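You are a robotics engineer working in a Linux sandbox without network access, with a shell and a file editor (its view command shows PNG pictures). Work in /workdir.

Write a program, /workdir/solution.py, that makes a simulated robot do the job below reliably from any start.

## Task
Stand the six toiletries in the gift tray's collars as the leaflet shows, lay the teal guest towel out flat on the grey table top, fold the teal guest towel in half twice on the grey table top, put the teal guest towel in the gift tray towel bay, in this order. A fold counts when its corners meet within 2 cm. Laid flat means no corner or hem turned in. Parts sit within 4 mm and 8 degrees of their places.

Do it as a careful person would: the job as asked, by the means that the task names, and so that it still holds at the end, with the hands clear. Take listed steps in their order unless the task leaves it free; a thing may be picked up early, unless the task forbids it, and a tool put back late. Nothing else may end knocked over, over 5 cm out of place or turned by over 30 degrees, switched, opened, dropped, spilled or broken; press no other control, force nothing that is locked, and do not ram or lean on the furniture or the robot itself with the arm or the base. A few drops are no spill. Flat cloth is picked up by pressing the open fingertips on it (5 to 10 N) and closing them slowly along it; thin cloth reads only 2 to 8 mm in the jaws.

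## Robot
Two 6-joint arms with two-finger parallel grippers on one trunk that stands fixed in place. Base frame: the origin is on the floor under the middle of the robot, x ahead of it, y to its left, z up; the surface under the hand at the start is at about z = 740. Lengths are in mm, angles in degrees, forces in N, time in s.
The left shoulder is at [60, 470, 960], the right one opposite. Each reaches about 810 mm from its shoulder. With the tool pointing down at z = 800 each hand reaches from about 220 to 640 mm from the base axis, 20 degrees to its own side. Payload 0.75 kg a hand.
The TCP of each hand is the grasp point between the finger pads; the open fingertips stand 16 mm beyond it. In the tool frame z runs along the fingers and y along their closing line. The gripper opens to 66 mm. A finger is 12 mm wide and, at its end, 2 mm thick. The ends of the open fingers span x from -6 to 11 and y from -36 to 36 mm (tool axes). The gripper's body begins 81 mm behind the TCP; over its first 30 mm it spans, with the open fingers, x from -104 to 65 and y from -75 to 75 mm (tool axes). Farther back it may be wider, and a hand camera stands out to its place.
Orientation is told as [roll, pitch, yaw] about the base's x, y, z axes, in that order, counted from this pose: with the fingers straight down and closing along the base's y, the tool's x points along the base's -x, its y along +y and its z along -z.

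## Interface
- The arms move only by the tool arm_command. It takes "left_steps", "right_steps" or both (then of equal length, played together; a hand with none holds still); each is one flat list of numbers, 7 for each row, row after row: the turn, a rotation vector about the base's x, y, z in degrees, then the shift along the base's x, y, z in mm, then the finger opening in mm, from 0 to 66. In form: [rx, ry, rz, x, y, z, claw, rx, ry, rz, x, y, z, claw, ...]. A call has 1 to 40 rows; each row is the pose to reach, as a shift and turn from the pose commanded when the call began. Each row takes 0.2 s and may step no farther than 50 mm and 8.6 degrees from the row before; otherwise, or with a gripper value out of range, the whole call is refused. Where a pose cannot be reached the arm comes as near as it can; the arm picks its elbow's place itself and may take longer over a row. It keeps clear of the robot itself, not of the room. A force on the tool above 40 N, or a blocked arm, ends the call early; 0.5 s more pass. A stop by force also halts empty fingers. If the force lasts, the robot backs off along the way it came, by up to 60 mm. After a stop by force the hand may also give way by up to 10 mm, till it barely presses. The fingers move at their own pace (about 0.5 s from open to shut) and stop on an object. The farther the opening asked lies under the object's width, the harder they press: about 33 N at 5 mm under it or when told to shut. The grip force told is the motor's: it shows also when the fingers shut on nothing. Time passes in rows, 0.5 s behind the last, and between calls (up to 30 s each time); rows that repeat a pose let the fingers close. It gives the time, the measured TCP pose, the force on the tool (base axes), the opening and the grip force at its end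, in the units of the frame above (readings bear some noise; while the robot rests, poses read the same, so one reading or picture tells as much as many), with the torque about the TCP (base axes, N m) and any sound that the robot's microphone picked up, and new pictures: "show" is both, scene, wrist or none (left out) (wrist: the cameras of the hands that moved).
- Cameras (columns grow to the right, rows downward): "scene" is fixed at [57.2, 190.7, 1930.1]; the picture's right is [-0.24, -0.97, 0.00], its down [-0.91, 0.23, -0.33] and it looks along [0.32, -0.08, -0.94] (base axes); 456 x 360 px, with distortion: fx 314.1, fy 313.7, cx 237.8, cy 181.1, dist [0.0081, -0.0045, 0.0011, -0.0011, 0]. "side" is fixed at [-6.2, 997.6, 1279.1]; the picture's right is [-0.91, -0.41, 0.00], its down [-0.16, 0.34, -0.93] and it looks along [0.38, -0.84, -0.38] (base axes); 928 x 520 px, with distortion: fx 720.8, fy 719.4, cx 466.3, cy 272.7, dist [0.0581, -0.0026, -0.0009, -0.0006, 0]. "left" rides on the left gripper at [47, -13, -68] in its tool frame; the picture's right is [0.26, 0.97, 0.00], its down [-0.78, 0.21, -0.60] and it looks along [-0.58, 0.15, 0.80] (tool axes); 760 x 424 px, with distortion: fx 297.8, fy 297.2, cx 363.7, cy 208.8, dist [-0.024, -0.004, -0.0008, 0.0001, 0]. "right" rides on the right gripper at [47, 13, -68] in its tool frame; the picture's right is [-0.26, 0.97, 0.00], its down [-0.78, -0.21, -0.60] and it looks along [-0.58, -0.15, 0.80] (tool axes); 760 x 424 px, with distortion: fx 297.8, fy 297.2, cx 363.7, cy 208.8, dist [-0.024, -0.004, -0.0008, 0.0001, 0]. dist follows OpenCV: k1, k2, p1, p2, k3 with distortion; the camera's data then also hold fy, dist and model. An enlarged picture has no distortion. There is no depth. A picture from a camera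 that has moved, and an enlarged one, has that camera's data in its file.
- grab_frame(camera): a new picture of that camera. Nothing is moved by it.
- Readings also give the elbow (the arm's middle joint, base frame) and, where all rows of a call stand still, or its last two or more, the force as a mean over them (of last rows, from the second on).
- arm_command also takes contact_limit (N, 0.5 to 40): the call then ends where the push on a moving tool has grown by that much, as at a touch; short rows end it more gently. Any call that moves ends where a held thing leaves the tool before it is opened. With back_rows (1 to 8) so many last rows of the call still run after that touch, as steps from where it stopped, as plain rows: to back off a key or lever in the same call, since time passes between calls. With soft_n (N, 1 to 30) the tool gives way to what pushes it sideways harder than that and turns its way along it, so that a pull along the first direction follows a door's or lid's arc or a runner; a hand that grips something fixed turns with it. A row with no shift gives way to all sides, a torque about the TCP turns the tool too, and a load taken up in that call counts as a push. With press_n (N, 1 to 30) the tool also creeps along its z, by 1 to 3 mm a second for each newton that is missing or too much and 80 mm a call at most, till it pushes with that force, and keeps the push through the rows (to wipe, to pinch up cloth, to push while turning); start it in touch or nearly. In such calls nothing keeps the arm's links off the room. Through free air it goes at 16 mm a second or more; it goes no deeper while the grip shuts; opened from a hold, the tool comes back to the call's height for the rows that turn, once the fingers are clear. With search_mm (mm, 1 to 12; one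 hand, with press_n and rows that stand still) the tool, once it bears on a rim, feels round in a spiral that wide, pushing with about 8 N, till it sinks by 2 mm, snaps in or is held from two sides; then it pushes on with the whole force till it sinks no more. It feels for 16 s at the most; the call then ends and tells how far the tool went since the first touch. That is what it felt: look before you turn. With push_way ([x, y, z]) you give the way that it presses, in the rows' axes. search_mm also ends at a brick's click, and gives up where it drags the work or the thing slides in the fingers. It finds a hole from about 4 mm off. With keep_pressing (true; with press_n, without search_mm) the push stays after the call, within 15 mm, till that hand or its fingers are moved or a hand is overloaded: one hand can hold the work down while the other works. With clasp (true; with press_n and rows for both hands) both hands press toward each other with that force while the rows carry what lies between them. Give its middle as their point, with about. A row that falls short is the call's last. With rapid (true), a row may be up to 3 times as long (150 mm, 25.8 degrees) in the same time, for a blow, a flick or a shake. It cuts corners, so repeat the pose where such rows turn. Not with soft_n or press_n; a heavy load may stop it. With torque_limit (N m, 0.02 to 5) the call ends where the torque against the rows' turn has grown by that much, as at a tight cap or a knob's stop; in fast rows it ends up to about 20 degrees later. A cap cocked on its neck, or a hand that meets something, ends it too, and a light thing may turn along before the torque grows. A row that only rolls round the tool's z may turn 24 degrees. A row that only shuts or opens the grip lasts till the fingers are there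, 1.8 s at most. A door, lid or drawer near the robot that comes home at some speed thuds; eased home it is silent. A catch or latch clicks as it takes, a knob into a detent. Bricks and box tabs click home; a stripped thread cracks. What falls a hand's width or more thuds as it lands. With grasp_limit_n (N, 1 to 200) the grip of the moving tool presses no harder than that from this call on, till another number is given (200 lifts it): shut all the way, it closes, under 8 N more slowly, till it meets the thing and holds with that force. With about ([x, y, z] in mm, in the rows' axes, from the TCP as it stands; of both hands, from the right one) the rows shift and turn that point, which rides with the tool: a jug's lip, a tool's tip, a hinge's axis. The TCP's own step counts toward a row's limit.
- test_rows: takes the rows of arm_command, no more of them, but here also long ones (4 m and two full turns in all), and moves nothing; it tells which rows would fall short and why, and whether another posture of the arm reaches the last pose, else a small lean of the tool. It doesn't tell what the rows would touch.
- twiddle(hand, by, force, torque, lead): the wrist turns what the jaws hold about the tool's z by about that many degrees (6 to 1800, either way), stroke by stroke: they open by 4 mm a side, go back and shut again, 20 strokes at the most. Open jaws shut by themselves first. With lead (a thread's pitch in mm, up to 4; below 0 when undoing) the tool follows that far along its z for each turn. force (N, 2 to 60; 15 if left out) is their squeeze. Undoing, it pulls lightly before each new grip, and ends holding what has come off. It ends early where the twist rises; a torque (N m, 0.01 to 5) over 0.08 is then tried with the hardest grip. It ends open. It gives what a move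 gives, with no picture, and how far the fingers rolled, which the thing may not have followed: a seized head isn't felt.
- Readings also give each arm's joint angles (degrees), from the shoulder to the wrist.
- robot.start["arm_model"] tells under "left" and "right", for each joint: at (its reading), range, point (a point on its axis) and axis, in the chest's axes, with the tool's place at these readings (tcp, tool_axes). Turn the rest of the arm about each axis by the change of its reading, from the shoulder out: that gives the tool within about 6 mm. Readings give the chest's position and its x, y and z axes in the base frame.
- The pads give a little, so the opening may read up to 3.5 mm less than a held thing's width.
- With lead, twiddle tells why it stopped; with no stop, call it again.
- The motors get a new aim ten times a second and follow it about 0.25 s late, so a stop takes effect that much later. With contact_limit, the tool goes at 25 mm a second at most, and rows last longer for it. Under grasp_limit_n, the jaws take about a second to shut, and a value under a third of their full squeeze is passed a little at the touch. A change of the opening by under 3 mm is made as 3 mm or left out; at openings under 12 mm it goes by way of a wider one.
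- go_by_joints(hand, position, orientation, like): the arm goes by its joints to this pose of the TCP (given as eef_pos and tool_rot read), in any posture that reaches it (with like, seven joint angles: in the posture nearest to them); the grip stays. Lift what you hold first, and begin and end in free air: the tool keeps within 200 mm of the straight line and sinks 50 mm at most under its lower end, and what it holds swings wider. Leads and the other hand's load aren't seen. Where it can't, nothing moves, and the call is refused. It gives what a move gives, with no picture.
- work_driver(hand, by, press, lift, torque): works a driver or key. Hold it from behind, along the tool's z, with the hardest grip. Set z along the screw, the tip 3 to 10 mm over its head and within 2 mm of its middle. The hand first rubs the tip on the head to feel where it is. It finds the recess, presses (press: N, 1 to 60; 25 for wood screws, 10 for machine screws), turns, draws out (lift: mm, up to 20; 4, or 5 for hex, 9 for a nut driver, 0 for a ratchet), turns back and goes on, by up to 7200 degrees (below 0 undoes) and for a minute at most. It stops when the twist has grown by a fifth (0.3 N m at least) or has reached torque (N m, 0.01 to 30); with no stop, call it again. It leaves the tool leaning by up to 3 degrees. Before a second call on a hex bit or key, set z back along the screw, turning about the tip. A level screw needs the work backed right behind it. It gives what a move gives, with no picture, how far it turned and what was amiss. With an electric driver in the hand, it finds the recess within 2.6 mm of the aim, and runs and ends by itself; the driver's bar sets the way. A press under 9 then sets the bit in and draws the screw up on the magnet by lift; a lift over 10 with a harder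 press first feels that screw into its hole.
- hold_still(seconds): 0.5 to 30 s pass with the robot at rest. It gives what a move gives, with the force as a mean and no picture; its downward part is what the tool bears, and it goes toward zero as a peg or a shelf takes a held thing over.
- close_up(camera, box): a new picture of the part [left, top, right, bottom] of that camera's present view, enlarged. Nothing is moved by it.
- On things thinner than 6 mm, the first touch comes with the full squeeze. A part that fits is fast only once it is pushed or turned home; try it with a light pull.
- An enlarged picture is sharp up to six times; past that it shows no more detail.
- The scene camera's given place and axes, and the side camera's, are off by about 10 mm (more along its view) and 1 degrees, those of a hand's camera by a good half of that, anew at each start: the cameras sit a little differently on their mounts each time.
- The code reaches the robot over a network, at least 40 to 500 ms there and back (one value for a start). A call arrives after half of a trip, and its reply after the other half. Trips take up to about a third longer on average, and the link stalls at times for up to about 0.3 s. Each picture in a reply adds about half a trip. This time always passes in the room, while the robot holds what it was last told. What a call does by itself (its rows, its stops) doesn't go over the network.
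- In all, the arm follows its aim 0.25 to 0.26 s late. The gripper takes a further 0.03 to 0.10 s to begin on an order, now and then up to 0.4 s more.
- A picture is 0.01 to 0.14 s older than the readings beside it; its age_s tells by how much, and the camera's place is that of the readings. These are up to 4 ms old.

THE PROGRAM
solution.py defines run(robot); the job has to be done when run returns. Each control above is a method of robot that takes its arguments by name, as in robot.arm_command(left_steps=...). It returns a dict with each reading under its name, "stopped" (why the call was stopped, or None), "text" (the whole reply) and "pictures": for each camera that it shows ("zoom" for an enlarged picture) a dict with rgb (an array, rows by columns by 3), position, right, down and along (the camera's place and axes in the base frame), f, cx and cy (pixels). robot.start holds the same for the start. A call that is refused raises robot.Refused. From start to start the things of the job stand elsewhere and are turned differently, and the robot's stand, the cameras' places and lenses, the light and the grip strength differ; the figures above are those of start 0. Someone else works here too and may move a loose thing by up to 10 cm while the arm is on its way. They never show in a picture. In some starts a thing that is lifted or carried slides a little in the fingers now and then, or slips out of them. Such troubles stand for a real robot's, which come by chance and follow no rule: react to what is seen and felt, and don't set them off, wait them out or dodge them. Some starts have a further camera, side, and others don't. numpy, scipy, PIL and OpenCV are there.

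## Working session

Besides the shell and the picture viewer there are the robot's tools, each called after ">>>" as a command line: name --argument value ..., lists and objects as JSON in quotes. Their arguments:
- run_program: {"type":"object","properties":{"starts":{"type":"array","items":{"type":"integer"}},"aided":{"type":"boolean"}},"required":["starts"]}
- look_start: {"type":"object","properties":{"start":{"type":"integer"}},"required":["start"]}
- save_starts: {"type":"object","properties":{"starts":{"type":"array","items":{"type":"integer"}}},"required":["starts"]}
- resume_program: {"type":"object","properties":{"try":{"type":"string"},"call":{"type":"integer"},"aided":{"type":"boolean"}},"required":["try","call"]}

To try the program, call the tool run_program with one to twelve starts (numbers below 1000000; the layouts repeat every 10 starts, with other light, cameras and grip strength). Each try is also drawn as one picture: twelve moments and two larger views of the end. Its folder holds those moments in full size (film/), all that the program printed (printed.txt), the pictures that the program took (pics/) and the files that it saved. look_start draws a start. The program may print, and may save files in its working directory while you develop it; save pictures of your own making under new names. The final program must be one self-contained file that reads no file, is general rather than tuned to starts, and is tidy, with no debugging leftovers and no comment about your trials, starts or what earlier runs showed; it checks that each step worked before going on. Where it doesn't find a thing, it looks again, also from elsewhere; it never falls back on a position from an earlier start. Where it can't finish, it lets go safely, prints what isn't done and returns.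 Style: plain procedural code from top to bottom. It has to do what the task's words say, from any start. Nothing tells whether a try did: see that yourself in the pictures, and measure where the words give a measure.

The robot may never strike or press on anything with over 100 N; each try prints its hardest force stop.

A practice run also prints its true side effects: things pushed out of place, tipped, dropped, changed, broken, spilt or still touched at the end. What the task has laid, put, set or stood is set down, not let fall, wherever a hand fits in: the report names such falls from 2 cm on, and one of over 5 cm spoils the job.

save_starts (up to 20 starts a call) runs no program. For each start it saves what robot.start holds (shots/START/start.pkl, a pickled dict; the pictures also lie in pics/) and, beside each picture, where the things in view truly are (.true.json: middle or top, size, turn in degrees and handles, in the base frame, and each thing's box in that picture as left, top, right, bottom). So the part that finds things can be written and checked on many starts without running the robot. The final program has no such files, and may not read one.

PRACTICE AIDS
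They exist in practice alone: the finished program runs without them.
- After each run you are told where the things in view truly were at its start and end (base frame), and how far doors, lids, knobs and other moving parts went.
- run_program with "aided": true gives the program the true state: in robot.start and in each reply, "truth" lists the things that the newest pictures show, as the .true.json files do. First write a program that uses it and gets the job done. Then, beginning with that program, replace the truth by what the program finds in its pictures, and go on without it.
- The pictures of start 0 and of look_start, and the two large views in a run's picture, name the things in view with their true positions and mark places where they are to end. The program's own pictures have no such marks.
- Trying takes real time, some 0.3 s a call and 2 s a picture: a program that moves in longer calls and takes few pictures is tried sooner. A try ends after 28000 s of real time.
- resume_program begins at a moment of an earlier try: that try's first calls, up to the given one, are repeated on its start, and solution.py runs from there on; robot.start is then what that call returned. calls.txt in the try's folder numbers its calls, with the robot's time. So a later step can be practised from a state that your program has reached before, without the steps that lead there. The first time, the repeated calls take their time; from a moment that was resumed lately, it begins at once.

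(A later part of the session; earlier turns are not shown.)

```bash
cd /workdir; tail -42 runs/079_start66/log.txt | cut -c1-170 | grep -v "grab_frame scene"; echo; tail -8 runs/079_start63/log.txt | cut -c1-200; sed -n '/^def travel/,/^def arrive/p' src/e_room.py; grep -h "stop\|limit" runs/079_start5[02]/log.txt | cut -c1-220 | grep -i "40\|force" | head
```

```text
RES2 spread 25.9 ABCD [[5, -13, 3], [-7, 10, 3], [-3, 10, 8], [4, -7, 16]] [465.0, 214.0] []
#1157 t=2153 real=4721 move<travel<arrive l n=10 [461.5 219.6 835.5] F=[-8.6  6.8  0.1] o=66.0 g=0.0    
#1158 close_up left look<look_<look_<corner_gap<w
RESG gap 21.3 true 25.9 4722
#1159 t=2159 real=4726 move<travel<park l n=23 [ 299.5  489.5 1044.6] F=[-0.7  0.3 -5.6] o=66.0 g=0.0    
#1160 t=2162 real=4729 move<travel<regain_tray r n=11 [ 353.8 -336.3 1068.4] F=[8.6 4.5 4.4] o=66.0 g=0.0    
#1161 grab_frame right look<look_<look_<regain_tray<put_in
#1162 t=2166 real=4733 move<travel<arrive r n=12 [386.6  37.9 802.4] F=[ -9.6 -14.1   1.5] o=66.0 g=0.1    
#1163 grab_frame right look<look_<look_<sight_vertex<sight_vertex_
   sight right [407.3  33.6 740. ] -> [408.6  33.1 740. ] true [470. 201. 743.]
#1164 t=2168 real=4735 move<together<together_<come_down r n=2 [411.8  44.8 784.6] F=[-12.4 -15.6   1.4] o=61.9 g=0.0    
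#1165 t=2169 real=4736 move<settle<come_down<w r n=1 [408.6  46.3 780.1] F=[12.3 17.2 -3.2] o=61.9 g=0.0    
#1166 t=2170 real=4738 move<together<together_<come_down r n=5 [409.3  46.1 756.6] F=[2.3 2.4 3.2] o=61.9 g=0.1    
#1167 t=2172 real=4741 press<come_down<w<touch_cloth r n=5 [408.7  45.5 750.7] F=[ -8.7 -11.1  13.7] o=62.6 g=1.2 {'press_n': 8, 'push_way': [0, 0, -1]}   
#1168 grab_frame right look<look_<look_<sight_vertex<sight_vertex_
   sight right [408.6  33.1 740. ] -> [413.3  33.3 740. ] true [470. 201. 743.]
RESdown spread 25.9 ABCD [[5, -13, 3], [-7, 10, 3], [-3, 10, 8], [4, -7, 16]] [465.0, 214.0] [('r', [409.0, 46.0, 751.0], 62.6)]
#1170 t=2175 real=4753 move<scoop<w r n=9 [419.5  65.2 750.8] F=[ 2.2 -1.1  8.2] o=24.8 g=0.6 {'press_n': 8, 'push_way': [0, 0, -1]}   
RESrolled spread 26.4 ABCD [[6, -13, 3], [-7, 10, 3], [-4, 10, 8], [5, -7, 16]] [464.0, 218.0] [('r', [420.0, 65.0, 751.0], 24.8)]
#1172 t=2178 real=4764 press<gather<w<w r n=10 [422.6  79.1 749.6] F=[-6.7 -9.5 12.5] o=8.8 g=32.8 {'press_n': 8, 'push_way': [0, 0, -1]}   
#1173 t=2179 real=4768 set_claws<gather<w<w r n=2 [422.6  79.3 749.7] F=[-6.5 -9.5 12.2] o=8.8 g=33.0    
   GATHER scoop 8 True [('r', 8.8)]
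RESscooped spread 25.2 ABCD [[6, -12, 3], [-8, 9, 3], [-4, 10, 8], [4, -7, 16]] [462.0, 223.0] [('r', [423.0, 79.0, 750.0], 8.8)]
RESULT scoop True 1174 4770
#1175 t=2188 real=4805 move<together<together_<put_in r n=39 [ 431.8 -357.   775.2] F=[-7.9  8.1 26. ] o=10.5 g=33.2    
RESlaid spread 27.5 ABCD [[6, -8, 3], [-6, 12, 7], [-3, 10, 11], [3, -14, 19]] [501.0, -262.0] [('r', [432.0, -357.0, 775.0], 10.5)]
#1177 t=2190 real=4815 move<together<together_<leave_crease r n=4 [ 425.5 -371.8  765.1] F=[ 8.5 -4.5 -6. ] o=32.3 g=0.0    
#1178 t=2192 real=4825 move<together<together_<leave_crease r n=8 [ 433.1 -370.3  874.4] F=[-2.   1.7 -6.3] o=32.3 g=0.0    
RESULT put_in True 1178 4825
#1179 t=2195 real=4827 move<travel<regain_tray r n=9 [ 355.9 -334.1 1068.4] F=[-0.6 -0.5 -5.7] o=32.3 g=0.2    
#1180 grab_frame right look<look_<look_<regain_tray<lies_in_bay
#1181 grab_frame right look<look_<look_<lies_in_bay<w
RESULT lies_in_bay False 1181 4831
RES3 spread 28.2 ABCD [[6, -9, 3], [-7, 12, 7], [-3, 10, 11], [4, -14, 17]] [500.0, -256.0] []
BAY False [[51.0, 207.0, 13.0], [47.0, 210.0, 9.0], [54.0, 186.0, 5.0], [51.0, 182.0, 19.0]] [-41.1 150.4  24.1] [ 506.8 -458.9  739.9] [ 507. -455.  755.  -73.    0.]
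MARK  1181
LATE
END 1181 4831

#642 grab_frame scene tc<<lambda><w<fold<fold_again
RESdragged spread 358.1 ABCD [[-12, -171, 12], [3, -172, 10], [10, 186, 3], [-1, 157, 10]] [553.0, 339.0] [('l', [504.0, 509.0, 786.0], 13.6)]
RESULT fold_again False 642 2450
#643 t=1279 real=2451 move<stand_off<survey_towel<survey_ l n=3 [504.4 509.4 879.9] F=[-0.7 -0.9 -5.4] o=66.0 g=0.1 r n=3 [ 291.4 -492.9 1046.2] F=[0.5 0.6 0. ] o=66.0 g=0.1    
#644 t=1283 real=2454 move<travel<stand_off l n=15 [ 334.8  531.6 1136.4] F=[ 0.7 -1.7 -4.3] o=66.0 g=0.0    
#645 t=1285 real=2455 set_claws<stand_clear l n=2 [ 334.9  531.7 1137. ] F=[-0.2 -0.4 -4.3] o=66.0 g=0.2 r n=2 [ 291.4 -492.8 1046. ] F=[ 0.3 -0.1 -0.8] o=66.0 g=0.1    
#646 t=1289 real=2459 move<travel<park l n=15 [ 292.7  489.5 1041.1] F=[5.3 1.7 3.6] o=66.0 g=0.2    
END 646 2459
def travel(hand, goal, **options):
    return go(hand, *route_to(hand, goal), **options)


def arrive(hand, goal):
#397 t=587 real=986 press<gather<w<w l n=10 [400.1  57.7 745.9] F=[-1.1  1.6  2.4] o=13.9 g=2.9 r n=10 [517.1 -40.3 746.1] F=[6.8 6.4 0.9] o=13.9 g=0.5 {'press_n': 7, 'push_way': [0, 0, -1]} stopped in row 5 (left hand):
#678 t=1151 real=2433 move<together<together_<sweep l n=20 [314.8  65.5 957.9] F=[-7.1 10.5 -3. ] o=2.2 g=33.0 r n=20 [488.9   6.6 948.2] F=[-14.  -14.1  -4.4] o=3.6 g=32.9  stopped in row 5 (right hand): the force on th
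#1023 t=1816 real=4001 press<gather<w<w l n=10 [282.6 210.5 751.5] F=[-0.5  1.2  3.5] o=18.7 g=2.9 {'press_n': 7, 'push_way': [0, 0, -1]} stopped in row 5 (left hand): the held thing left the tool; the commanded pose is 
#425 t=831 real=1419 move<together<together_<sweep l n=20 [309.8  59.4 952.8] F=[-7.6 10.5 -2.8] o=4.2 g=24.3 r n=20 [491.5   3.9 956. ] F=[-12.9 -13.6  -4. ] o=3.8 g=25.2  stopped in row 5 (right hand): the force on the
```

View /workdir/runs/079_start66/film.png

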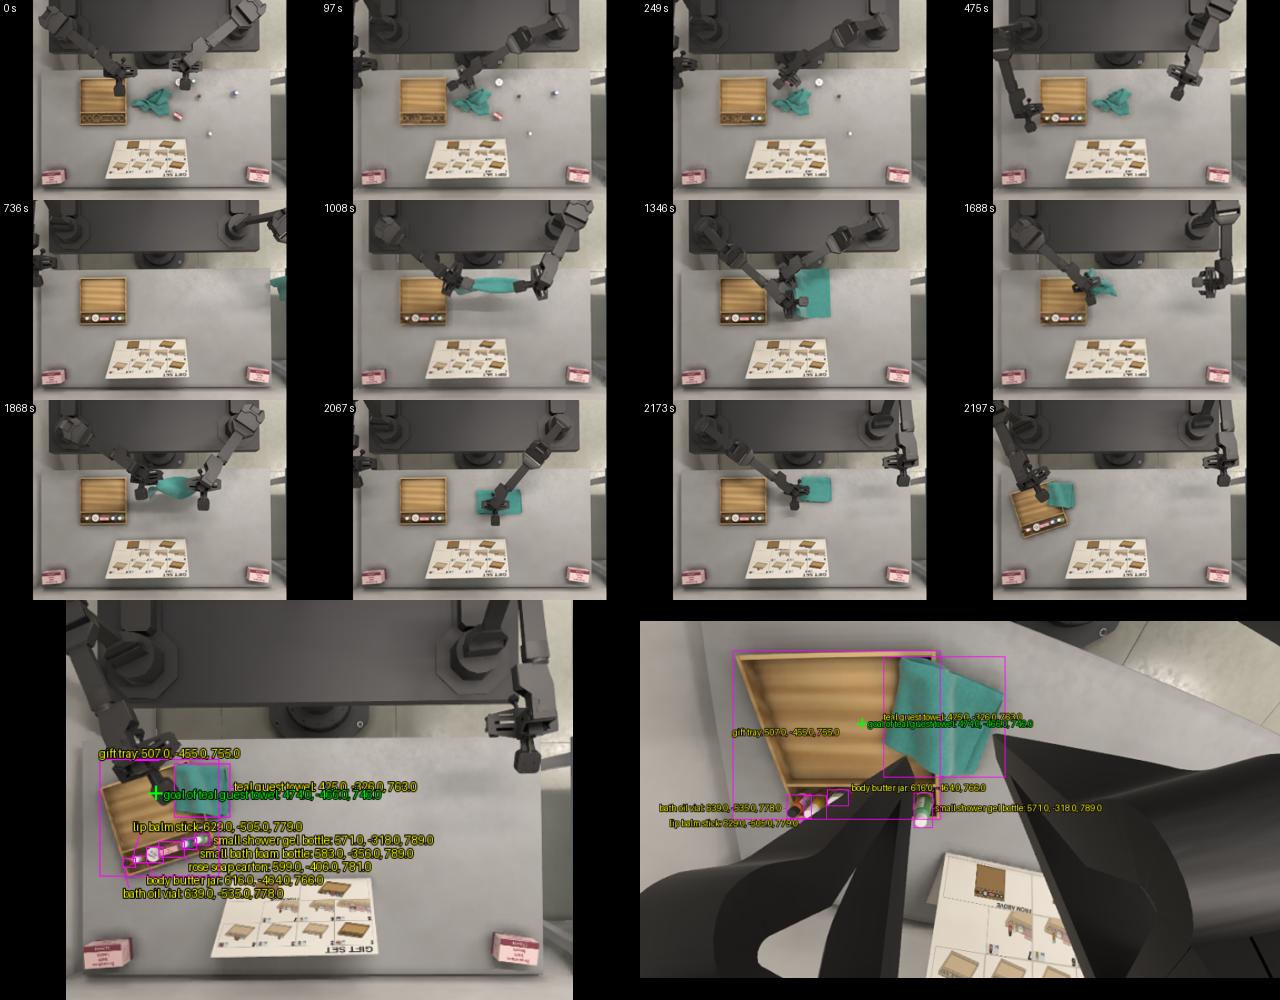

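```bash
cd /workdir; cat src/h_cloth.py | sed -n 1,140p; python3 chk.py
```

```text
# ---------------------------------------------------------------- the towel's outline

TOWEL, PLY = (292.0, 351.0), 6.0
PATIENCE, TIME_LIMIT = 3.5, 6.5  # hours, after which a looser fold is taken to the bay, and after which the work stops


def hours():
    return (time.monotonic() - S["begun"]) / 3600


def outline_of(cloth, low, cell):
    """Points 2 mm apart around a map's patch, anticlockwise."""
    contour = max(cv2.findContours(cloth.astype(np.uint8), cv2.RETR_EXTERNAL, cv2.CHAIN_APPROX_NONE)[0], key=len)
    loop = low + cell * contour[:, 0, ::-1]
    loop = (np.roll(loop, 1, axis=0) + loop + np.roll(loop, -1, axis=0)) / 3
    loop = np.r_[loop, loop[:1]]
    way = np.r_[0, np.cumsum(np.linalg.norm(np.diff(loop, axis=0), axis=1))]
    marks = np.arange(0, way[-1], 2.0)
    return np.c_[np.interp(marks, way, loop[:, 0]), np.interp(marks, way, loop[:, 1]), np.full(len(marks), TABLE)]


def area_of(loop):
    """The share of the whole towel's area that the outline holds."""
    return cv2.contourArea(loop[:, :2].astype(np.float32)) / np.prod(TOWEL)


def spot_on(loop, point, inward, reach=28):
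    """The outline's spot nearest to the point, with the direction inward and that many points of the rim either side."""
    rim = np.roll(loop, reach - np.linalg.norm(loop - point, axis=1).argmin(), axis=0)[:2 * reach + 1]
    return dict(point=rim[reach], inward=inward, rim=rim - rim[reach])


def moved(spot, shift, inward):
    """A spot beside this one that is known by the same rim."""
    return dict(point=spot["point"] + shift, inward=inward, rim=spot["rim"] - shift)


def sharpened(vertex):
    """The vertex as the crossing of the two straight hems beside it, if it is a square corner."""
    arms = vertex["rim"][20::-1], vertex["rim"][36:]
    (a, b), (along_a, along_b) = (arm.mean(0) for arm in arms), (unit(arm[-7:].mean(0) - arm[:7].mean(0)) for arm in arms)
    sine = np.cross(along_b, along_a)[2]
    shift = a + along_a * np.cross(along_b, b - a)[2] / max(sine, 0.1)
    if sine < 0.93 or length(shift) > 11:
        return dict(vertex, square=False)
    steps = np.arange(0.0, 57, 2)[:, None]
    return dict(vertex, square=True, point=vertex["point"] + shift, rim=np.r_[along_a * steps[:0:-1], along_b * steps])


def vertices(loop, bluntest=150):
    """The outline's convex spots, each also with its index and its angle."""
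    ahead, behind = (np.roll(loop, shift, axis=0) - loop for shift in (-18, 18))
    angles = np.degrees(np.arctan2(np.cross(ahead, behind)[:, 2], np.sum(ahead * behind, 1))) % 360
    least = np.min([np.roll(angles, shift) for shift in range(-12, 13)], axis=0)
    return [sharpened(dict(spot_on(loop, loop[i], unit(unit(ahead[i]) + unit(behind[i]))), index=i, angle=angles[i]))
            for i in np.flatnonzero((angles == least) & (angles < bluntest))]


def hems_of(loop):
    """The straight stretches of the outline between two vertices, each with its ends, direction, length and bulge."""
    corners, hems = vertices(loop), []
    for first, last in zip(corners, corners[1:] + corners[:1]):
        run = np.roll(loop, -first["index"], axis=0)[:(last["index"] - first["index"]) % len(loop) + 1]
        span = last["point"] - first["point"]
        hem = dict(ends=(first, last), middle=run[len(run) // 2], along=unit(span), inward=np.cross(Z, unit(span)),
                   length=length(span), bulge=np.abs(np.cross(run - first["point"], unit(span))[:, 2]).max())
        if hem["bulge"] < 22 and hem["length"] > 90:
            hems.append(hem)
    return hems


def oblong(loop):
    """The near, right, far and left hem, if the outline has four straight ones with square corners; else None."""
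    hems = hems_of(loop)
    if len(hems) != 4 or not all(end["square"] for hem in hems for end in hem["ends"]):
        return None
    first = int(np.argmax([hem["inward"][0] for hem in hems]))
    return hems[first:] + hems[:first]


def box_sides(loop):
    """The near, right, far and left side of the least box around the outline, in the form of hems."""
    box = np.insert(cv2.boxPoints(cv2.minAreaRect(loop[:, :2].astype(np.float32))).astype(float), 2, TABLE, axis=1)
    corners = sorted(box, key=lambda corner: (bearing(corner - box.mean(0)) - 90) % 360)
    return [dict(ends=(dict(point=a), dict(point=b)), along=unit(b - a), inward=np.cross(Z, unit(b - a)), length=length(b - a))
            for a, b in zip(corners, corners[1:] + corners[:1])]


def seen_teal(view):
    """How teal each pixel of a hand's view is; NaN behind its fingers."""
    return tint(view["rgb"], TEAL, 2.0) + np.where(behind_fingers(view), np.nan, 0).astype(np.float32)


def shade(views, points, inward):
    """How much darker it is just outside the points than just inside them, as at a ply's edge that faces a camera."""
    darker = []
    for view in views:
        green = np.where(behind_fingers(view), np.nan, view["rgb"][..., 1]).astype(np.float32)
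        outside, inside = (sample(green, project(view, points + offset * inward)) for offset in (-3, 6))
        darker.append(np.nan_to_num(1 - outside / (inside + 1)))
    return np.max(darker, axis=0)


def stand_off(middle):
    """Open both hands and take them high up on either side of the point, looking at it."""
    for hand in HANDS:
        S["arm"][hand]["claw"] = 66.0
    move({hand: [raised(hand_pose(hand), 880)] for hand in HANDS}, pace=42)
    for hand in HANDS if middle[1] > 0 else HANDS[::-1]:
        y = np.clip(middle[1], -120, 240) + SIDE[hand] * 290
        travel(hand, (np.array([np.clip(middle[0] - 60, 290, 330), y, 1130]), attitude(-SIDE[hand] * 88, 10)), pace=42)


def survey_towel(plies=1):
    """Both hands' views of the towel, which lies in that many plies, and its outline."""
    if hours() > TIME_LIMIT:
        raise GiveUp("the time is up")
    for _ in range(3):
        stand_off(S["towel"])
        views = [look(hand) for hand in HANDS]
        cloth = towel_map(views, TABLE + PLY * plies / 2, 2.0)
        if cloth.sum() < 1000:
            cloth = towel_map([look("scene")], TABLE + PLY, 2.0)
            if cloth.sum() < 1000:
                break
            views = []
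        last, S["towel"] = S["towel"], at(MAP_LOW + 2.0 * np.argwhere(cloth).mean(0), TABLE)
        if views and length(S["towel"] - last) < 110:
            return views, outline_of(cloth, MAP_LOW, 2.0)
    raise GiveUp("the towel is nowhere to be seen")
dups []
unused []
unused local arrive {None}
unused local stand_clear {None}
long [2250, 2258]
```

```bash
cd /workdir; cat src/k_fold.py
```

```text
# ---------------------------------------------------------------- draping cloth that hangs by its crease
# A course lists the stages of the crease as (x in the frame where it is to lie, height, greatest lean of the hand).
# The more the hand leans, the less the plies slide on each other.

LEANS = (68, 60, 52, 44, 36, 28, 22, 14, 0)
ONTO_TABLE = [(-160, 154, 68), (-100, 124, 68), (-65, 87, 68), (-24, 32, 68), (0, 14, 68)]


def over_edge(distance):
    """The course that lowers the cloth beyond the table's edge, that far off, and draws it in over that edge."""
    start = [(-50, 180, 0), (-50, 60, 0), (10, 40, 22), (50, 30, 44), (130, 30, 60), (220, 30, 60)]
    return [(x - distance, z, lean) for x, z, lean in start] + [(x, 14, 52) for x in np.linspace(290 - distance, 0, 5)]


def can_be(hand, pose, points):
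    return slack(hand, pose) > 3 and trunk_gap(hand, pose) > 0 and clearance(pose, hand_boxes(None, 12), points) > 12


def drape_path(hand, pose, source, target, course, points):
    """The poses in which a hand lifts the crease from the frame source and takes it through the course.
    Gives (cost, poses); the cost is infinite if the arm cannot follow."""
    point, axes = chain(inverse(source), pose)
    spin = wrap(bearing(target[1][:, 0]) - bearing(source[1][:, 0]))

    def stage(middle, lean, share=1.0):
        return chain((middle, turn(Z * spin * share) @ source[1]), (point, turn(Y * lean * share) @ axes))

    leans, middles = [], [placed(target, np.array([x, 0, z])) for x, z, _ in course]
    for middle, (_, _, most) in zip(middles, course):
        leans.append(next((lean for lean in LEANS if lean <= most and can_be(hand, stage(middle, lean), points)), None))
        if leans[-1] is None:
            return np.inf, None
    lifted = raised(source, middles[0][2] + 20)[0]
    path = ([stage(lifted + share * (middles[0] + 20 * Z - lifted), leans[0], share) for share in np.linspace(0, 1, 5)]
            + [stage(middle, lean) for middle, lean in zip(middles, leans)])
    smooth = np.abs(np.diff([read_joints(hand, pose) for pose in path], axis=0)).max() < 75
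    cost = np.mean([most - lean for (_, _, most), lean in zip(course, leans)])
    return cost if smooth and all(can_be(hand, pose, points) for pose in path[:5]) else np.inf, path


def plan_drape(poses, targets):
    """For hands at these poses, the best of the (cost, frame, course) targets, as (frame, paths); None if there is none."""
    points, best = obstacles(heap=False), (np.inf, None)
    middle = np.mean([point for point, _ in poses.values()], axis=0)
    line = np.cross(Z, poses["left"][0] - poses["right"][0]) if len(poses) > 1 else poses["left"][1][:, 1]
    for cost, target, course in sorted(targets, key=lambda entry: entry[0]):
        yaw, paths, total = min(bearing(line), bearing(-line), key=lambda yaw: abs(wrap(yaw - bearing(target[1][:, 0])))), {}, cost
        total += abs(wrap(yaw - bearing(target[1][:, 0]))) / 45
        for hand in sorted(poses, reverse=True):
            if total < best[0]:
                more, paths[hand] = drape_path(hand, poses[hand], (middle, turn(Z * yaw)), target, course, points)
                total += more
        best = min(best, (total, (target, paths)), key=lambda entry: entry[0])
    return best[1]


def free_places(yaws, xs, ys, reach, half_width):
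    """The frames, of these, at which cloth of that size can be drawn down on the bare table."""
    points = obstacles(heap=False)
    points, corners = points[points[:, 2] < TABLE + 45], block((-reach - 8, 10), (-half_width, half_width), (0,))
    frames = [level_pose(values) for values in block(xs, ys, yaws)]
    return [frame for frame in frames if placed(frame, corners)[:, 0].min() > S["near edge"] + 5
            and not (np.abs(placed(inverse(frame), points)[:, :2] + [reach / 2 + 8, 0]) < [reach / 2 + 32, half_width + 15]).all(1).any()]


def leave_crease(hands, ahead):
    """Open the leaning hands with their leading fingers at rest, and take them off the cloth that trails behind them."""
    poses = {hand: hand_pose(hand) for hand in hands}
    backs = {hand: -axes[:, 1] * np.sign(axes[:, 1] @ ahead) for hand, (_, axes) in poses.items()}
    together(*({hand: shifted(hand, 3.7 * row * back) for hand, back in backs.items()} for row in range(1, 5)), widen=8)
    together(*({hand: (point + 16 * ahead + height * Z, axes) for hand, (point, axes) in poses.items()} for height in (30, 100)), pace=14)


def drape(target, paths):
    """Follow the paths and let the crease go; tells whether the hands kept it till then."""
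    stages = [dict(zip(paths, poses)) for poses in zip(*paths.values())]
    together(*stages[:5], pace=20, rest=6)
    S["towel"] = at(placed(target, -75 * X), TABLE)
    if not all(has_cloth(hand) for hand in paths):
        return False
    together(*stages[5:], pace=16)
    kept = all(has_cloth(hand) for hand in paths)
    leave_crease(paths, target[1][:, 0])
    return kept


# ---------------------------------------------------------------- folding

FIRST_CREASE = np.array([395, 150, TABLE])  # there the left hand reaches the doubled towel well
UPPER_SHORT = 8.0  # the first fold leaves the upper ply that much shorter, for the second one rolls it outward
UPPER_LONG = 6.0  # the second fold leaves the upper half that much longer, for it slides back on the way to the bay
PINCH_ROLL = 2.5  # the arm yields as it presses; rolled that far against it, both fingertips bear alike
TOWARD_HEMS = 10.0  # pinched that far off its middle, the second crease stays tight on the side of the corners
EVEN = {1: (-17, 4), 2: (-8, 12)}  # for so many plies, how much longer than the lower half the upper one may be


def take_crease(poses, ends, gape, plies):
    """Look closely at each hand's two ends of the cloth, and pinch it up midway between them; tells whether it was caught."""
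    goals, push = dict(poses), 4 + 3 * plies
    for hand in HANDS:
        S["arm"][hand]["claw"] = gape
        if hand not in poses:
            park(hand)
    for i in (0, 1):
        views = {hand: (point + 0.5 * axes[:, 1] * (axes[:, 1] @ (ends[hand][i]["point"] - point)) + 50 * Z, axes)
                 for hand, (point, axes) in poses.items()}
        if i:
            together(views, pace=30)
        for hand in poses:
            if not i and not arrive(hand, within_reach(hand, views[hand])):
                return False
            seen = sight_vertex(hand, ends[hand][i], TABLE + PLY * (plies - 0.3))
            if seen is None:
                return False
            goals[hand] = goals[hand][0] + (seen - ends[hand][i]["point"]) / 2 + 1.5 * (plies - 1) * Z, goals[hand][1]
    together({hand: raised(goal, TABLE + 40) for hand, goal in goals.items()}, pace=30)
    come_down(goals, gape, plies, push)
    return gather({hand: 0 * X for hand in poses}, push)


def halves(hand, along, plies):
    """How far the cloth that the hand has lifted a little reaches against this direction and along it, as near
    to its corners as the hand's camera sees both ends; None if it does not."""
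    view, point, aside = look(hand), at(hand_pose(hand)[0], TABLE + PLY * plies / 2), np.cross(along, Z)
    aside *= np.sign(aside @ (S["open side"] if plies > 1 else SIDE[hand] * Y))
    teal, ways, found = seen_teal(view), np.arange(50.0, 200), []
    for offset in 50 * (plies - 1) - np.arange(0, 71, 10):
        rows = sample(teal, project(view, point + offset * aside + np.array([-ways, ways])[..., None] * along))
        lasts = [np.flatnonzero(row > 0.035).max(initial=0) for row in rows]
        if all(last and (row[last + 1:last + 6] <= 0.035).all() for row, last in zip(rows, lasts)):
            found.append(ways[lasts])
    return np.median(found[:3], axis=0) if found else None


def drag_flat(hand, end, along, distance):
    """Press the fingertips on this end of the doubled towel and drag it that far, so that the hump behind pulls out."""
    pose = at(end - 22 * along, TABLE + 1.5 * PLY), hand_pose(hand)[1]
    together({hand: raised(pose, TABLE + 75)}, pace=30)
    come_down({hand: pose}, 14.0, 2, 8)
    go(hand, shifted(hand, min(distance, S["left edge"] - 20 - end[1]) * along), pace=12, press_n=8, push_way=[0, 0, -1])
    S["arm"][hand]["lag"] = np.zeros(6)
    go(hand, shifted(hand, 60 * Z), pace=15)


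def fold(poses, ends, gape, plies, targets):
    """Lift the cloth by the line midway between its ends, the second of which is to lie on top, so that the halves
    hang together, and draw it down at one of the targets. If the halves are uneven, lay it back instead.
    Tells whether it got there."""
    if not plan_drape(poses, targets) or not take_crease(poses, ends, gape, plies):
        return False
    poses = {hand: hand_pose(hand) for hand in poses}
    if len(poses) > 1:
        taut = 3 * unit(poses["left"][0] - poses["right"][0])
        poses = {hand: (point + SIDE[hand] * taut, axes) for hand, (point, axes) in poses.items()}
    together({hand: (point + (45 + 15 * plies) * Z, axes) for hand, (point, axes) in poses.items()}, pace=12)
    along = unit(sum(last["point"] - first["point"] for first, last in ends.values()))
    reaches = [reach for reach in (halves(hand, along, plies) for hand in poses) if reach is not None]
    least, most = np.array(EVEN[plies]) * max(1, S["uneven"] / 5)
    if all(least <= upper - lower <= most for lower, upper in reaches):
        plan, S["uneven"] = plan_drape(poses, targets), 0
        return bool(plan) and drape(*plan)
    S["uneven"] += 1
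    together({hand: (point - 30 * along + 10 * plies * Z, axes) for hand, (point, axes) in poses.items()}, pace=12)
    release({hand: 0 * X for hand in poses}, height=50)
    if plies > 1:
        drag_flat("left", poses["left"][0] + reaches[0][1] * along, along, TOWEL[1] + 40 - reaches[0].sum())
    return False


def fold_once(loop, hems):
    """Fold the flat towel in half, its long hems on each other; tells whether that was carried through."""
    places = free_places((0, 170, 180, 190), np.arange(335, 456, 15), np.arange(35, 186, 15), 138, 178)
    targets = [(abs(wrap(bearing(axes[:, 0]), 180)) / 4 + length(point - FIRST_CREASE) / 30, (point, axes), ONTO_TABLE)
               for point, axes in places]
    poses = side_hold(loop, hems)
    plan = plan_drape(poses, targets)
    if not plan:
        return False
    S["open side"] = -np.sign(plan[0][1][0, 0]) * X
    poses = {hand: (point + UPPER_SHORT / 2 * S["open side"], axes) for hand, (point, axes) in poses.items()}
    targets = [target for target in targets if target[1][1][:, 0] @ S["open side"] < 0]
    ends = {hand: sorted(hem["ends"], key=lambda end: end["point"] @ S["open side"]) for hand, hem in zip(HANDS, hems[:0:-2])}
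    return fold(poses, ends, 40.0, 1, targets)


def fold_again(loop):
    """Fold the doubled towel end on end, and lay it in line with the towel bay, where the right hand can take its
    crease; tells whether that was carried through."""
    spots = [midway(loop, side) for side in box_sides(loop)]
    ends, sides = spots[1::2], spots[::2]
    along, middle = unit(ends[1]["point"] - ends[0]["point"]), (sides[0]["point"] + sides[1]["point"]) / 2
    middle += along * (((ends[0]["point"] + ends[1]["point"]) / 2 - middle) @ along)
    middle += TOWARD_HEMS * unit(S["open side"] - along * (S["open side"] @ along))
    park("right")
    options = pinches("left", dict(point=middle, inward=np.cross(along, Z)), 0, ALONG)
    lane, targets = placed(S["tray"], BAY * X)[0] + TOWARD_HEMS * S["open side"][0], []
    for point, axes in free_places((-90,), lane + np.arange(-90, 61, 30), np.arange(10, 131, 20), 175, 80 + TOWARD_HEMS):
        spots = point + (SCOOP_ASIDE - TOWARD_HEMS) * S["open side"] + [12 * X, -12 * X - 20 * Y]
        effort = max(min([cost for cost, _ in scoops(dict(point=spot, inward=Y))] + [np.inf]) for spot in spots)
        targets.append((effort / 2 + abs(point[0] - lane) / 10, (point, axes), over_edge(S["left edge"] - point[1])))
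    if not options:
        return False
    pose = options[0][1][0] - UPPER_LONG / 2 * along, turn(PINCH_ROLL * np.cross(along, Z)) @ options[0][1][1]
    return fold(dict(left=pose), dict(left=ends), 60.0, 2, targets)


def lies_folded(loop, folds):
    """Whether the outline is that of the towel after so many folds, with no ply standing out."""
    size = np.array([side["length"] for side in box_sides(loop)[1::-1]])
    excess = size - [TOWEL[0] / 2, TOWEL[1] / folds]
    return (-15 < excess).all() and (excess < 24).all() and area_of(loop) * np.prod(TOWEL) > 0.86 * np.prod(size)


def corner_gap(loop):
    """How far apart the corners of the twice folded towel lie: the outermost ones show in its outline from close by,
    and the top ply's is where its smooth face ends. Infinite if they cannot be seen."""
    end, points = box_sides(loop)[3], obstacles(heap=False)
    corner = max((tip["point"] for tip in end["ends"]), key=lambda point: point @ S["open side"])
    frame = corner, np.c_[end["along"] * np.sign(end["along"] @ S["open side"]), -end["inward"], Z]
    middle, grid = placed(frame, np.array([-16, -16, 2 * PLY])), block(*[np.arange(-55, 15, 0.5)] * 2, (0,))
    poses = (pose_to_see("left", middle, attitude(bearing(middle - corner) + askew, tilt), 185)
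             for tilt in (-12, 0, 12) for askew in (0, 25, -25, 50, -50, 80, -80))
    if not any(can_be("left", pose, points) and arrive("left", pose) for pose in poses):
        return np.inf
    view = look("left", middle + block((-42, 42), (-42, 42), (0,)))
    teal, colour = (sample(image, project(view, placed(frame, grid + height * Z).reshape(140, 140, 3)))
                    for image, height in ((seen_teal(view), 2 * PLY), (view["rgb"], 4 * PLY)))
    slope = np.hypot(*np.gradient(np.log(cv2.GaussianBlur(colour, (0, 0), 1.0) + 15), axis=(0, 1))).max(-1)
    cloth, smooth = (cv2.morphologyEx(mask.astype(np.uint8), cv2.MORPH_OPEN, np.ones((size, size)))
                     for mask, size in ((teal > 0.03, 3), (slope < 0.01 + 1.5 * np.nanmedian(slope[:40, :40]), 7)))
    faces = cv2.connectedComponents(smooth, connectivity=4)[1]
    top = faces == 1 + np.bincount(faces[:40, :40].ravel(), minlength=2)[1:].argmax()
    if not cloth.any() or not top.any():
        return np.inf
    tips = [max(grid[mask.ravel() > 0], key=lambda point: point @ heading(angle)) + blur * heading(angle)
            for mask, angle, blur in ((cloth, 20, 0), (cloth, 70, 0), (top, 45, 3))]
    return max(length(a - b) for a in tips for b in tips)


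# ---------------------------------------------------------------- into the tray

SCOOP_ASIDE = 10.0  # the folded towel is drawn from that far off its middle, on the side of the corners
SCOOP_BITE, SCOOP_HEIGHT = 42.0, 18.0  # where the inner finger presses on the four plies


def scoops(spot):
    """The poses in which the right hand can take the folded towel by this spot on its crease, the best first."""
    for dip in (40, 33):
        options = [(cost + 40 - dip, pose) for cost, pose in pinches("right", spot, SCOOP_BITE - 8, SQUARE_ON, dip)]
        if options and pinches("right", spot, SCOOP_BITE - 30, SQUARE_ON[::3], 17):
            return options
    return []


def scoop(spot, axes):
    """Take all four plies by their crease. The hand rolls toward these axes while it closes, so that the outer
    finger stays on the table and gets under the plies. Tells whether they were caught."""
    jaws = unit(axes[:, 1] * [1, 1, 0]) * np.sign(axes[:, 1] @ spot["inward"])
    steepest = np.degrees(np.arcsin(abs(axes[2, 1])))

    def rolled(inner, width):
        dip, hinge = min(np.degrees(np.arcsin(SCOOP_HEIGHT / width)), steepest), np.cross(jaws, Z)
        return inner - turn(hinge * dip) @ jaws * width / 2, turn(hinge * (dip - steepest)) @ axes

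    point, start = rolled(spot["point"] + SCOOP_BITE * spot["inward"] + SCOOP_HEIGHT * Z, 62)
    if not touch_cloth(dict(right=(point - 7 * Z, start)), dict(right=spot), 62.0, 4):
        return False
    inner = hand_pose("right")[0] + 31 * start[:, 1] * np.sign(start[:, 1] @ jaws)
    go("right", *(rolled(inner, width) for width in range(58, 25, -4)), widen=-4, press_n=8, push_way=[0, 0, -1])
    return gather(dict(right=jaws), 8)


def bay_path(pose, way, aside):
    """The poses in which the right hand, from this one, draws the towel that trails behind it from that bearing
    along the table, over the tray's rim and into the towel bay, that far aside from the bay's middle."""
    point, axes = pose
    start = placed(inverse(S["tray"]), point)[1]
    in_line = np.clip(300, start - 110, start - 30)
    corners = [at(point, TABLE + 18)] + [placed(S["tray"], np.array([BAY + aside, y, z])) for y, z in (
        (in_line, 24), (min(in_line - 30, 270), 56), (0, 52), (-50, 36), (-70, 24))]
    tail, path = point - 105 * heading(way), [(corners[0], axes)]
    for first, last in zip(corners, corners[1:]):
        for spot in np.linspace(first, last, int(length(last - first) / 30) + 2)[1:]:
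            tail = spot - 105 * heading(bearing(spot - tail))
            path.append((spot, turn(Z * wrap(bearing(spot - tail) - way)) @ axes))
    return path


def put_in(loop):
    """Take the folded towel by its crease and draw it into the towel bay; tells whether it was taken."""
    park("left")
    regain_tray()
    crease, points, options = box_sides(loop)[1], obstacles(heap=False), []
    way = bearing(-crease["inward"])
    for aside in np.array([SCOOP_ASIDE, 0, -SCOOP_ASIDE / 2]) * S["open side"][0]:
        spot = moved(midway(loop, crease), aside * crease["along"], crease["inward"])
        options += [(aside, spot, pose[1]) for _, pose in scoops(spot) if all(
            slack("right", here) > 0 and clearance(here, hand_boxes(None, 12), points) > 1
            for here in bay_path(pose, way, aside)[1:])]
    if not options or not scoop(*options[0][1:]):
        return False
    together(*(dict(right=pose) for pose in bay_path(hand_pose("right"), way, options[0][0])), pace=16)
    leave_crease(["right"], -S["tray"][1][:, 1])
    S["towel"] = at(placed(S["tray"], BAY * X), TABLE)
    return True


def lies_in_bay():
    """Whether the towel, seen from above, lies within the towel bay and has a quarter of its size."""
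    regain_tray()
    cells = MAP_LOW + 2.0 * np.argwhere(towel_map([look("right")], TABLE + 28, 2.0))
    cells = placed(inverse(S["tray"]), np.insert(cells, 2, TABLE, axis=1))
    return 0.17 < 4 * len(cells) / np.prod(TOWEL) < 0.34 and (np.abs(cells[:, :2] - [BAY, 0]) < [103, 138]).all()
```

```bash
cd /workdir; cat src/l_run.py; grep -n "def arrive" -A45 src/e_room.py; grep -n "def travel" -A45 src/e_room.py
```

```text
# ---------------------------------------------------------------- the job

TOWEL_STEPS = ["lay the towel out flat", "fold the towel in half", "fold the towel in half again", "put the towel in its bay"]
FOLD_GAP = 20.0


def empty_hands():
    """Set down whatever either hand still holds."""
    for hand in HANDS:
        if hand in S["held"]:
            set_down(hand)
        elif has_cloth(hand):
            put_down(hand)


def fold_holds(loop, folds):
    """Whether the towel lies in that many folds, neatly enough to go on."""
    if not lies_folded(loop, folds):
        return False
    S["gap"] = corner_gap(loop) if folds == 2 else 0
    return min(S["gap"], 35) <= FOLD_GAP * max(1, hours() / PATIENCE) ** 2


def pack_towel():
    """Take the towel through its steps, checking how it lies before each. A step that leaves it as it was is
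    tried again; one that spoils it, or that keeps failing, leads back to laying it flat."""
    S.update(towel=at(S["heap"].mean(0), TABLE) if len(S["heap"]) else np.array([400, 0, TABLE]), heap=np.empty((0, 3)))
    find_table_edges()
    park("left")
    choose_place()
    failures = 0
    while S["towel steps"] < len(TOWEL_STEPS):
        if S["towel steps"] < 2:
            S["towel steps"] = 0
            loop, hems = lay_flat(least=int(failures > 0))
            S["towel steps"] = 1
            worked = fold_once(loop, hems)
        else:
            folds = S["towel steps"] - 1
            loop = survey_towel(2 * folds)[1]
            if failures > 3 or not fold_holds(loop, folds):
                S["towel steps"], failures = 0, 0
                continue
            worked = fold_again(loop) if folds == 1 else put_in(loop) and lies_in_bay()
        empty_hands()
        S["towel steps"] += bool(worked)
        failures = 0 if worked else failures + 1


def stand_clear():
    """End with both hands empty, open and out of the way."""
    try:
        empty_hands()
        set_claws({hand: 66 for hand in HANDS})
        for hand in HANDS:
            park(hand)
    except (GiveUp, S["robot"].Refused):
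        move({hand: [raised(hand_pose(hand), TABLE + 200)] for hand in HANDS if hand not in S["held"]})


def run(robot):
    S.clear()
    S.update({"leaflet": None, "item": {}, "heap": np.empty((0, 3)), "collar": {name: name for name in ITEMS},
              "packed": [], "ruled out": [], "failed poses": [], "misses": [],
              "towel steps": 0, "uneven": 0, "laid": 0.0, "gap": 0, "dice": np.random.default_rng(0), "begun": time.monotonic()})
    set_up_arms(robot)
    set_up_cameras(robot)
    learn_balance(view_of("scene", robot.start["pictures"]["scene"]))
    try:
        learn_the_rig()
        take_stock()
        read_leaflet()
        for name in ITEMS:
            pack(name)
        pack_towel()
        for name in ITEMS:
            check_collars([name])
    except (GiveUp, robot.Refused) as trouble:
        print("Stopped:", trouble)
    stand_clear()
    undone = ["stand the %s in its collar" % name for name in ITEMS if name not in S["packed"]] + TOWEL_STEPS[S["towel steps"]:]
    if S["towel steps"] > 2 and S["gap"] > FOLD_GAP:
        undone.append("make the towel's corners meet within %.0f mm (measured: %.0f)" % (FOLD_GAP, S["gap"]))
    print("Not done: " + "; ".join(undone) if undone else "All done.")
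104:def arrive(hand, goal):
105-    """Take the hand to the goal if there is a clear way; tells whether there was."""
106-    try:
107-        travel(hand, goal, pace=42)
108-    except GiveUp:
109-        return False
110-    return True
111-
112-
113-def park(hand):
114-    """Take the hand out of the other's way and out of the pictures."""
115-    goal = at(S["arm"][hand]["shoulder"] + [235, 20 * SIDE[hand], 0], 1040), attitude(0)
116-    if length(hand_pose(hand)[0] - goal[0]) > 40:
117-        travel(hand, goal, pace=42)
118-
119-
120-def pose_to_see(hand, target, axes, distance):
121-    """The pose with these axes in which the hand's camera has the target just above the fingertips."""
122-    eye, lens_axes = S["camera"][hand]["given"]
123-    return target - axes @ (eye + distance * unit(lens_axes[:, 2] - 0.2 * lens_axes[:, 1])), axes
100:def travel(hand, goal, **options):
101-    return go(hand, *route_to(hand, goal), **options)
102-
103-
104-def arrive(hand, goal):
105-    """Take the hand to the goal if there is a clear way; tells whether there was."""
106-    try:
107-        travel(hand, goal, pace=42)
108-    except GiveUp:
109-        return False
110-    return True
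111-
112-
113-def park(hand):
114-    """Take the hand out of the other's way and out of the pictures."""
115-    goal = at(S["arm"][hand]["shoulder"] + [235, 20 * SIDE[hand], 0], 1040), attitude(0)
116-    if length(hand_pose(hand)[0] - goal[0]) > 40:
117-        travel(hand, goal, pace=42)
118-
119-
120-def pose_to_see(hand, target, axes, distance):
121-    """The pose with these axes in which the hand's camera has the target just above the fingertips."""
122-    eye, lens_axes = S["camera"][hand]["given"]
123-    return target - axes @ (eye + distance * unit(lens_axes[:, 2] - 0.2 * lens_axes[:, 1])), axes
```

```bash
cd /workdir; grep -n "^def " src/a_motion.py | head -60; grep -n "def move" -A62 src/a_motion.py; grep -n "def together" -A14 src/*.py; grep -n "def route_to" -A40 src/e_room.py
```

```text
27:def turn(vector):
31:def turn_of(axes):
35:def length(v):
39:def unit(v):
43:def wrap(angle, period=360):
47:def bearing(v):
51:def heading(yaw):
55:def at(point, z):
59:def chain(a, b):
64:def inverse(pose):
68:def placed(pose, points):
72:def nudged(pose, step):
77:def step_between(a, b):
81:def attitude(yaw, tilt=0.0, roll=0.0):
96:def set_up_arms(robot):
108:def forward(hand, q):
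119:def joints(hand, pose):
133:def true_pose(hand, q):
139:def read_joints(hand, pose):
144:def slack(hand, pose):
150:def joints_now(hand):
156:def hand_pose(hand):
160:def opening(hand):
164:def force(hand):
168:def command(**arguments):
173:def tcp_step(hand, q_from, q_to):
179:def within_reach(hand, pose):
186:def joint_track(hand, poses, counts):
202:def eased(tracks, aims):
215:def move(paths, pace=32.0, rest=0, widen=0.0, **options):
245:def go(hand, *poses, **options):
249:def settle(goals, within=1.5, tries=4):
258:def shifted(hand, shift):
263:def set_claws(openings, rows=2, **options):
215:def move(paths, pace=32.0, rest=0, widen=0.0, **options):
216-    """Take each hand through its list of poses, all in step, at pace mm a row, leading the aim by the joints'
217-    friction, while the fingers part by widen mm a row. Returns why the move was stopped, or None."""
218-    spans = []
219-    for hand, poses in paths.items():
220-        steps = [step_between(a, b) for a, b in zip([hand_pose(hand)] + poses, poses)]
221-        spans.append([max(length(s[3:]) / pace, length(s[:3]) / min(6.0, 2 + pace / 5)) for s in steps])
222-    counts = np.maximum(np.ceil(np.max(spans, axis=0)), 1).astype(int)
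223-    tracks = {hand: joint_track(hand, poses, counts) for hand, poses in paths.items()}
224-    aims = {hand: joints_now(hand) + S["arm"][hand]["lag"] for hand in paths}
225-    tracks = eased({hand: track + track[-1:] * rest for hand, track in tracks.items()}, aims)
226-    for first in range(0, len(next(iter(tracks.values()))), 40):
227-        rows, before = {}, {hand: joints_now(hand) for hand in paths}
228-        for hand, track in tracks.items():
229-            rows[hand + "_steps"] = []
230-            for q, lag in track[first:first + 40]:
231-                S["arm"][hand]["claw"] = np.clip(S["arm"][hand]["claw"] + widen, 0, 66)
232-                rows[hand + "_steps"] += [float(v) for v in (*tcp_step(hand, aims[hand], q + lag), S["arm"][hand]["claw"])]
233-        stopped = command(**rows, **options)
234-        for hand, track in tracks.items():
235-            q, lag = track[first:first + 40][-1]
236-            aims[hand] = q + lag
237-            short = np.clip(q + lag - joints_now(hand), -FRICTION_LAG, FRICTION_LAG)
238-            far = np.abs(joints_now(hand) - before[hand]) > 0.15
239-            S["arm"][hand]["lag"] = np.zeros(6) if stopped else np.where(far, lag, short)
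240-        if stopped:
241-            return stopped
242-    return None
243-
244-
245-def go(hand, *poses, **options):
246-    return move({hand: list(poses)}, **options)
247-
248-
249-def settle(goals, within=1.5, tries=4):
250-    """Correct the hands until they rest that near their goals; height counts for less."""
251-    for _ in range(tries):
252-        off = {hand: [goal] for hand, goal in goals.items()
253-               if length((step_between(hand_pose(hand), goal) * [1, 1, 1, 1, 1, 0.4])) > within}
254-        if not off or move(off, pace=10):
255-            return
256-
257-
258-def shifted(hand, shift):
259-    point, axes = hand_pose(hand)
260-    return point + shift, axes
261-
262-
263-def set_claws(openings, rows=2, **options):
264-    """Take the fingers to these openings, evenly over that many rows."""
265-    steps = {}
266-    for hand, width in openings.items():
267-        widths = [*np.linspace(min(66, max(0, opening(hand))), width, rows)[1:], width]
268-        steps[hand + "_steps"] = [float(v) for w in widths for v in (0, 0, 0, 0, 0, 0, w)]
269-        S["arm"][hand]["claw"] = float(width)
270-    return command(**steps, **options)
src/i_hold.py:88:def together(*stages, **options):
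src/i_hold.py-89-    """Take the hands through these stages, each of which has a pose for each hand; go on if cloth slips from one."""
src/i_hold.py-90-    for _ in range(3):
src/i_hold.py-91-        stopped = move({hand: [stage[hand] for stage in stages] for hand in stages[0]}, **options)
src/i_hold.py-92-        if "held thing" not in (stopped or ""):
src/i_hold.py-93-            break
src/i_hold.py-94-        gaps = [sum(length(pose[0] - hand_pose(hand)[0]) for hand, pose in stage.items()) for stage in stages]
src/i_hold.py-95-        stages = stages[int(np.argmin(gaps)):]
src/i_hold.py-96-
src/i_hold.py-97-
src/i_hold.py-98-def has_cloth(hand):
src/i_hold.py-99-    return S["arm"][hand]["claw"] == 0 and opening(hand) > 1.0
src/i_hold.py-100-
src/i_hold.py-101-
src/i_hold.py-102-def along_jaws(hand, way):
79:def route_to(hand, goal):
80-    """The simplest way to the goal that keeps well clear of everything, or else the clearest."""
81-    start, boxes, points = hand_pose(hand), hand_boxes(hand, S["arm"][hand]["claw"]), np.r_[obstacles(), other_hand(hand)]
82-    wanted = min(30.0, *(0.9 * min(clearance(pose, boxes, points), trunk_gap(hand, pose) + 30) for pose in (start, goal)))
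83-    swung = true_pose(hand, (joints_now(hand) + read_joints(hand, goal)) / 2)
84-    shoulder = S["arm"][hand]["shoulder"]
85-    near = shoulder + 360 * heading(facing(hand, swung[0])), attitude(facing(hand, swung[0]))
86-    routes = [[goal], [swung, goal]]
87-    for z in (890, 940, 1060):
88-        ends = raised(start, z), raised(goal, z)
89-        routes += [[ends[0], *middle, ends[1], goal] for middle in ([], [raised(swung, z)], [(at(near[0], z), near[1])])]
90-    margins = []
91-    for route in routes:
92-        margins.append(route_margin(hand, start, route, boxes, points))
93-        if margins[-1] >= max(wanted, 1):
94-            break
95-    if max(margins) < 0 or clearance(goal, boxes, obstacles(heap=False)) <= 0:
96-        raise GiveUp("the %s hand has no clear way" % hand)
97-    return routes[len(margins) - 1 - int(np.argmax(margins[::-1]))]
98-
99-
100-def travel(hand, goal, **options):
101-    return go(hand, *route_to(hand, goal), **options)
102-
103-
104-def arrive(hand, goal):
105-    """Take the hand to the goal if there is a clear way; tells whether there was."""
106-    try:
107-        travel(hand, goal, pace=42)
108-    except GiveUp:
109-        return False
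110-    return True
111-
112-
113-def park(hand):
114-    """Take the hand out of the other's way and out of the pictures."""
115-    goal = at(S["arm"][hand]["shoulder"] + [235, 20 * SIDE[hand], 0], 1040), attitude(0)
116-    if length(hand_pose(hand)[0] - goal[0]) > 40:
117-        travel(hand, goal, pace=42)
118-
119-
```

```bash
cd /workdir; ls runs/079_start66 runs/079_start66/film; tail -n 40 runs/079_start66/printed.txt | cut -c1-260
```

```text
runs/079_start66:
calls.txt
film
film.png
keep.pkl
log.txt
pics
printed.txt
solution.py
state.pkl
state_1011.pkl
state_1034.pkl
state_1057.pkl
state_108.pkl
state_1082.pkl
state_1090.pkl
state_1098.pkl
state_1129.pkl
state_1156.pkl
state_1181.pkl
state_152.pkl
state_201.pkl
state_225.pkl
state_267.pkl
state_327.pkl
state_378.pkl
state_400.pkl
state_426.pkl
state_452.pkl
state_459.pkl
state_52.pkl
state_528.pkl
state_576.pkl
state_612.pkl
state_634.pkl
state_664.pkl
state_686.pkl
state_708.pkl
state_742.pkl
state_750.pkl
state_758.pkl
state_777.pkl
state_796.pkl
state_815.pkl
state_868.pkl
state_891.pkl
state_909.pkl
state_917.pkl
state_970.pkl
state_988.pkl

runs/079_start66/film:
00_0s.png
01_97s.png
02_249s.png
03_475s.png
04_736s.png
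05_1008s.png
06_1346s.png
07_1688s.png
08_1868s.png
09_2067s.png
10_2173s.png
11_2197s.png
```

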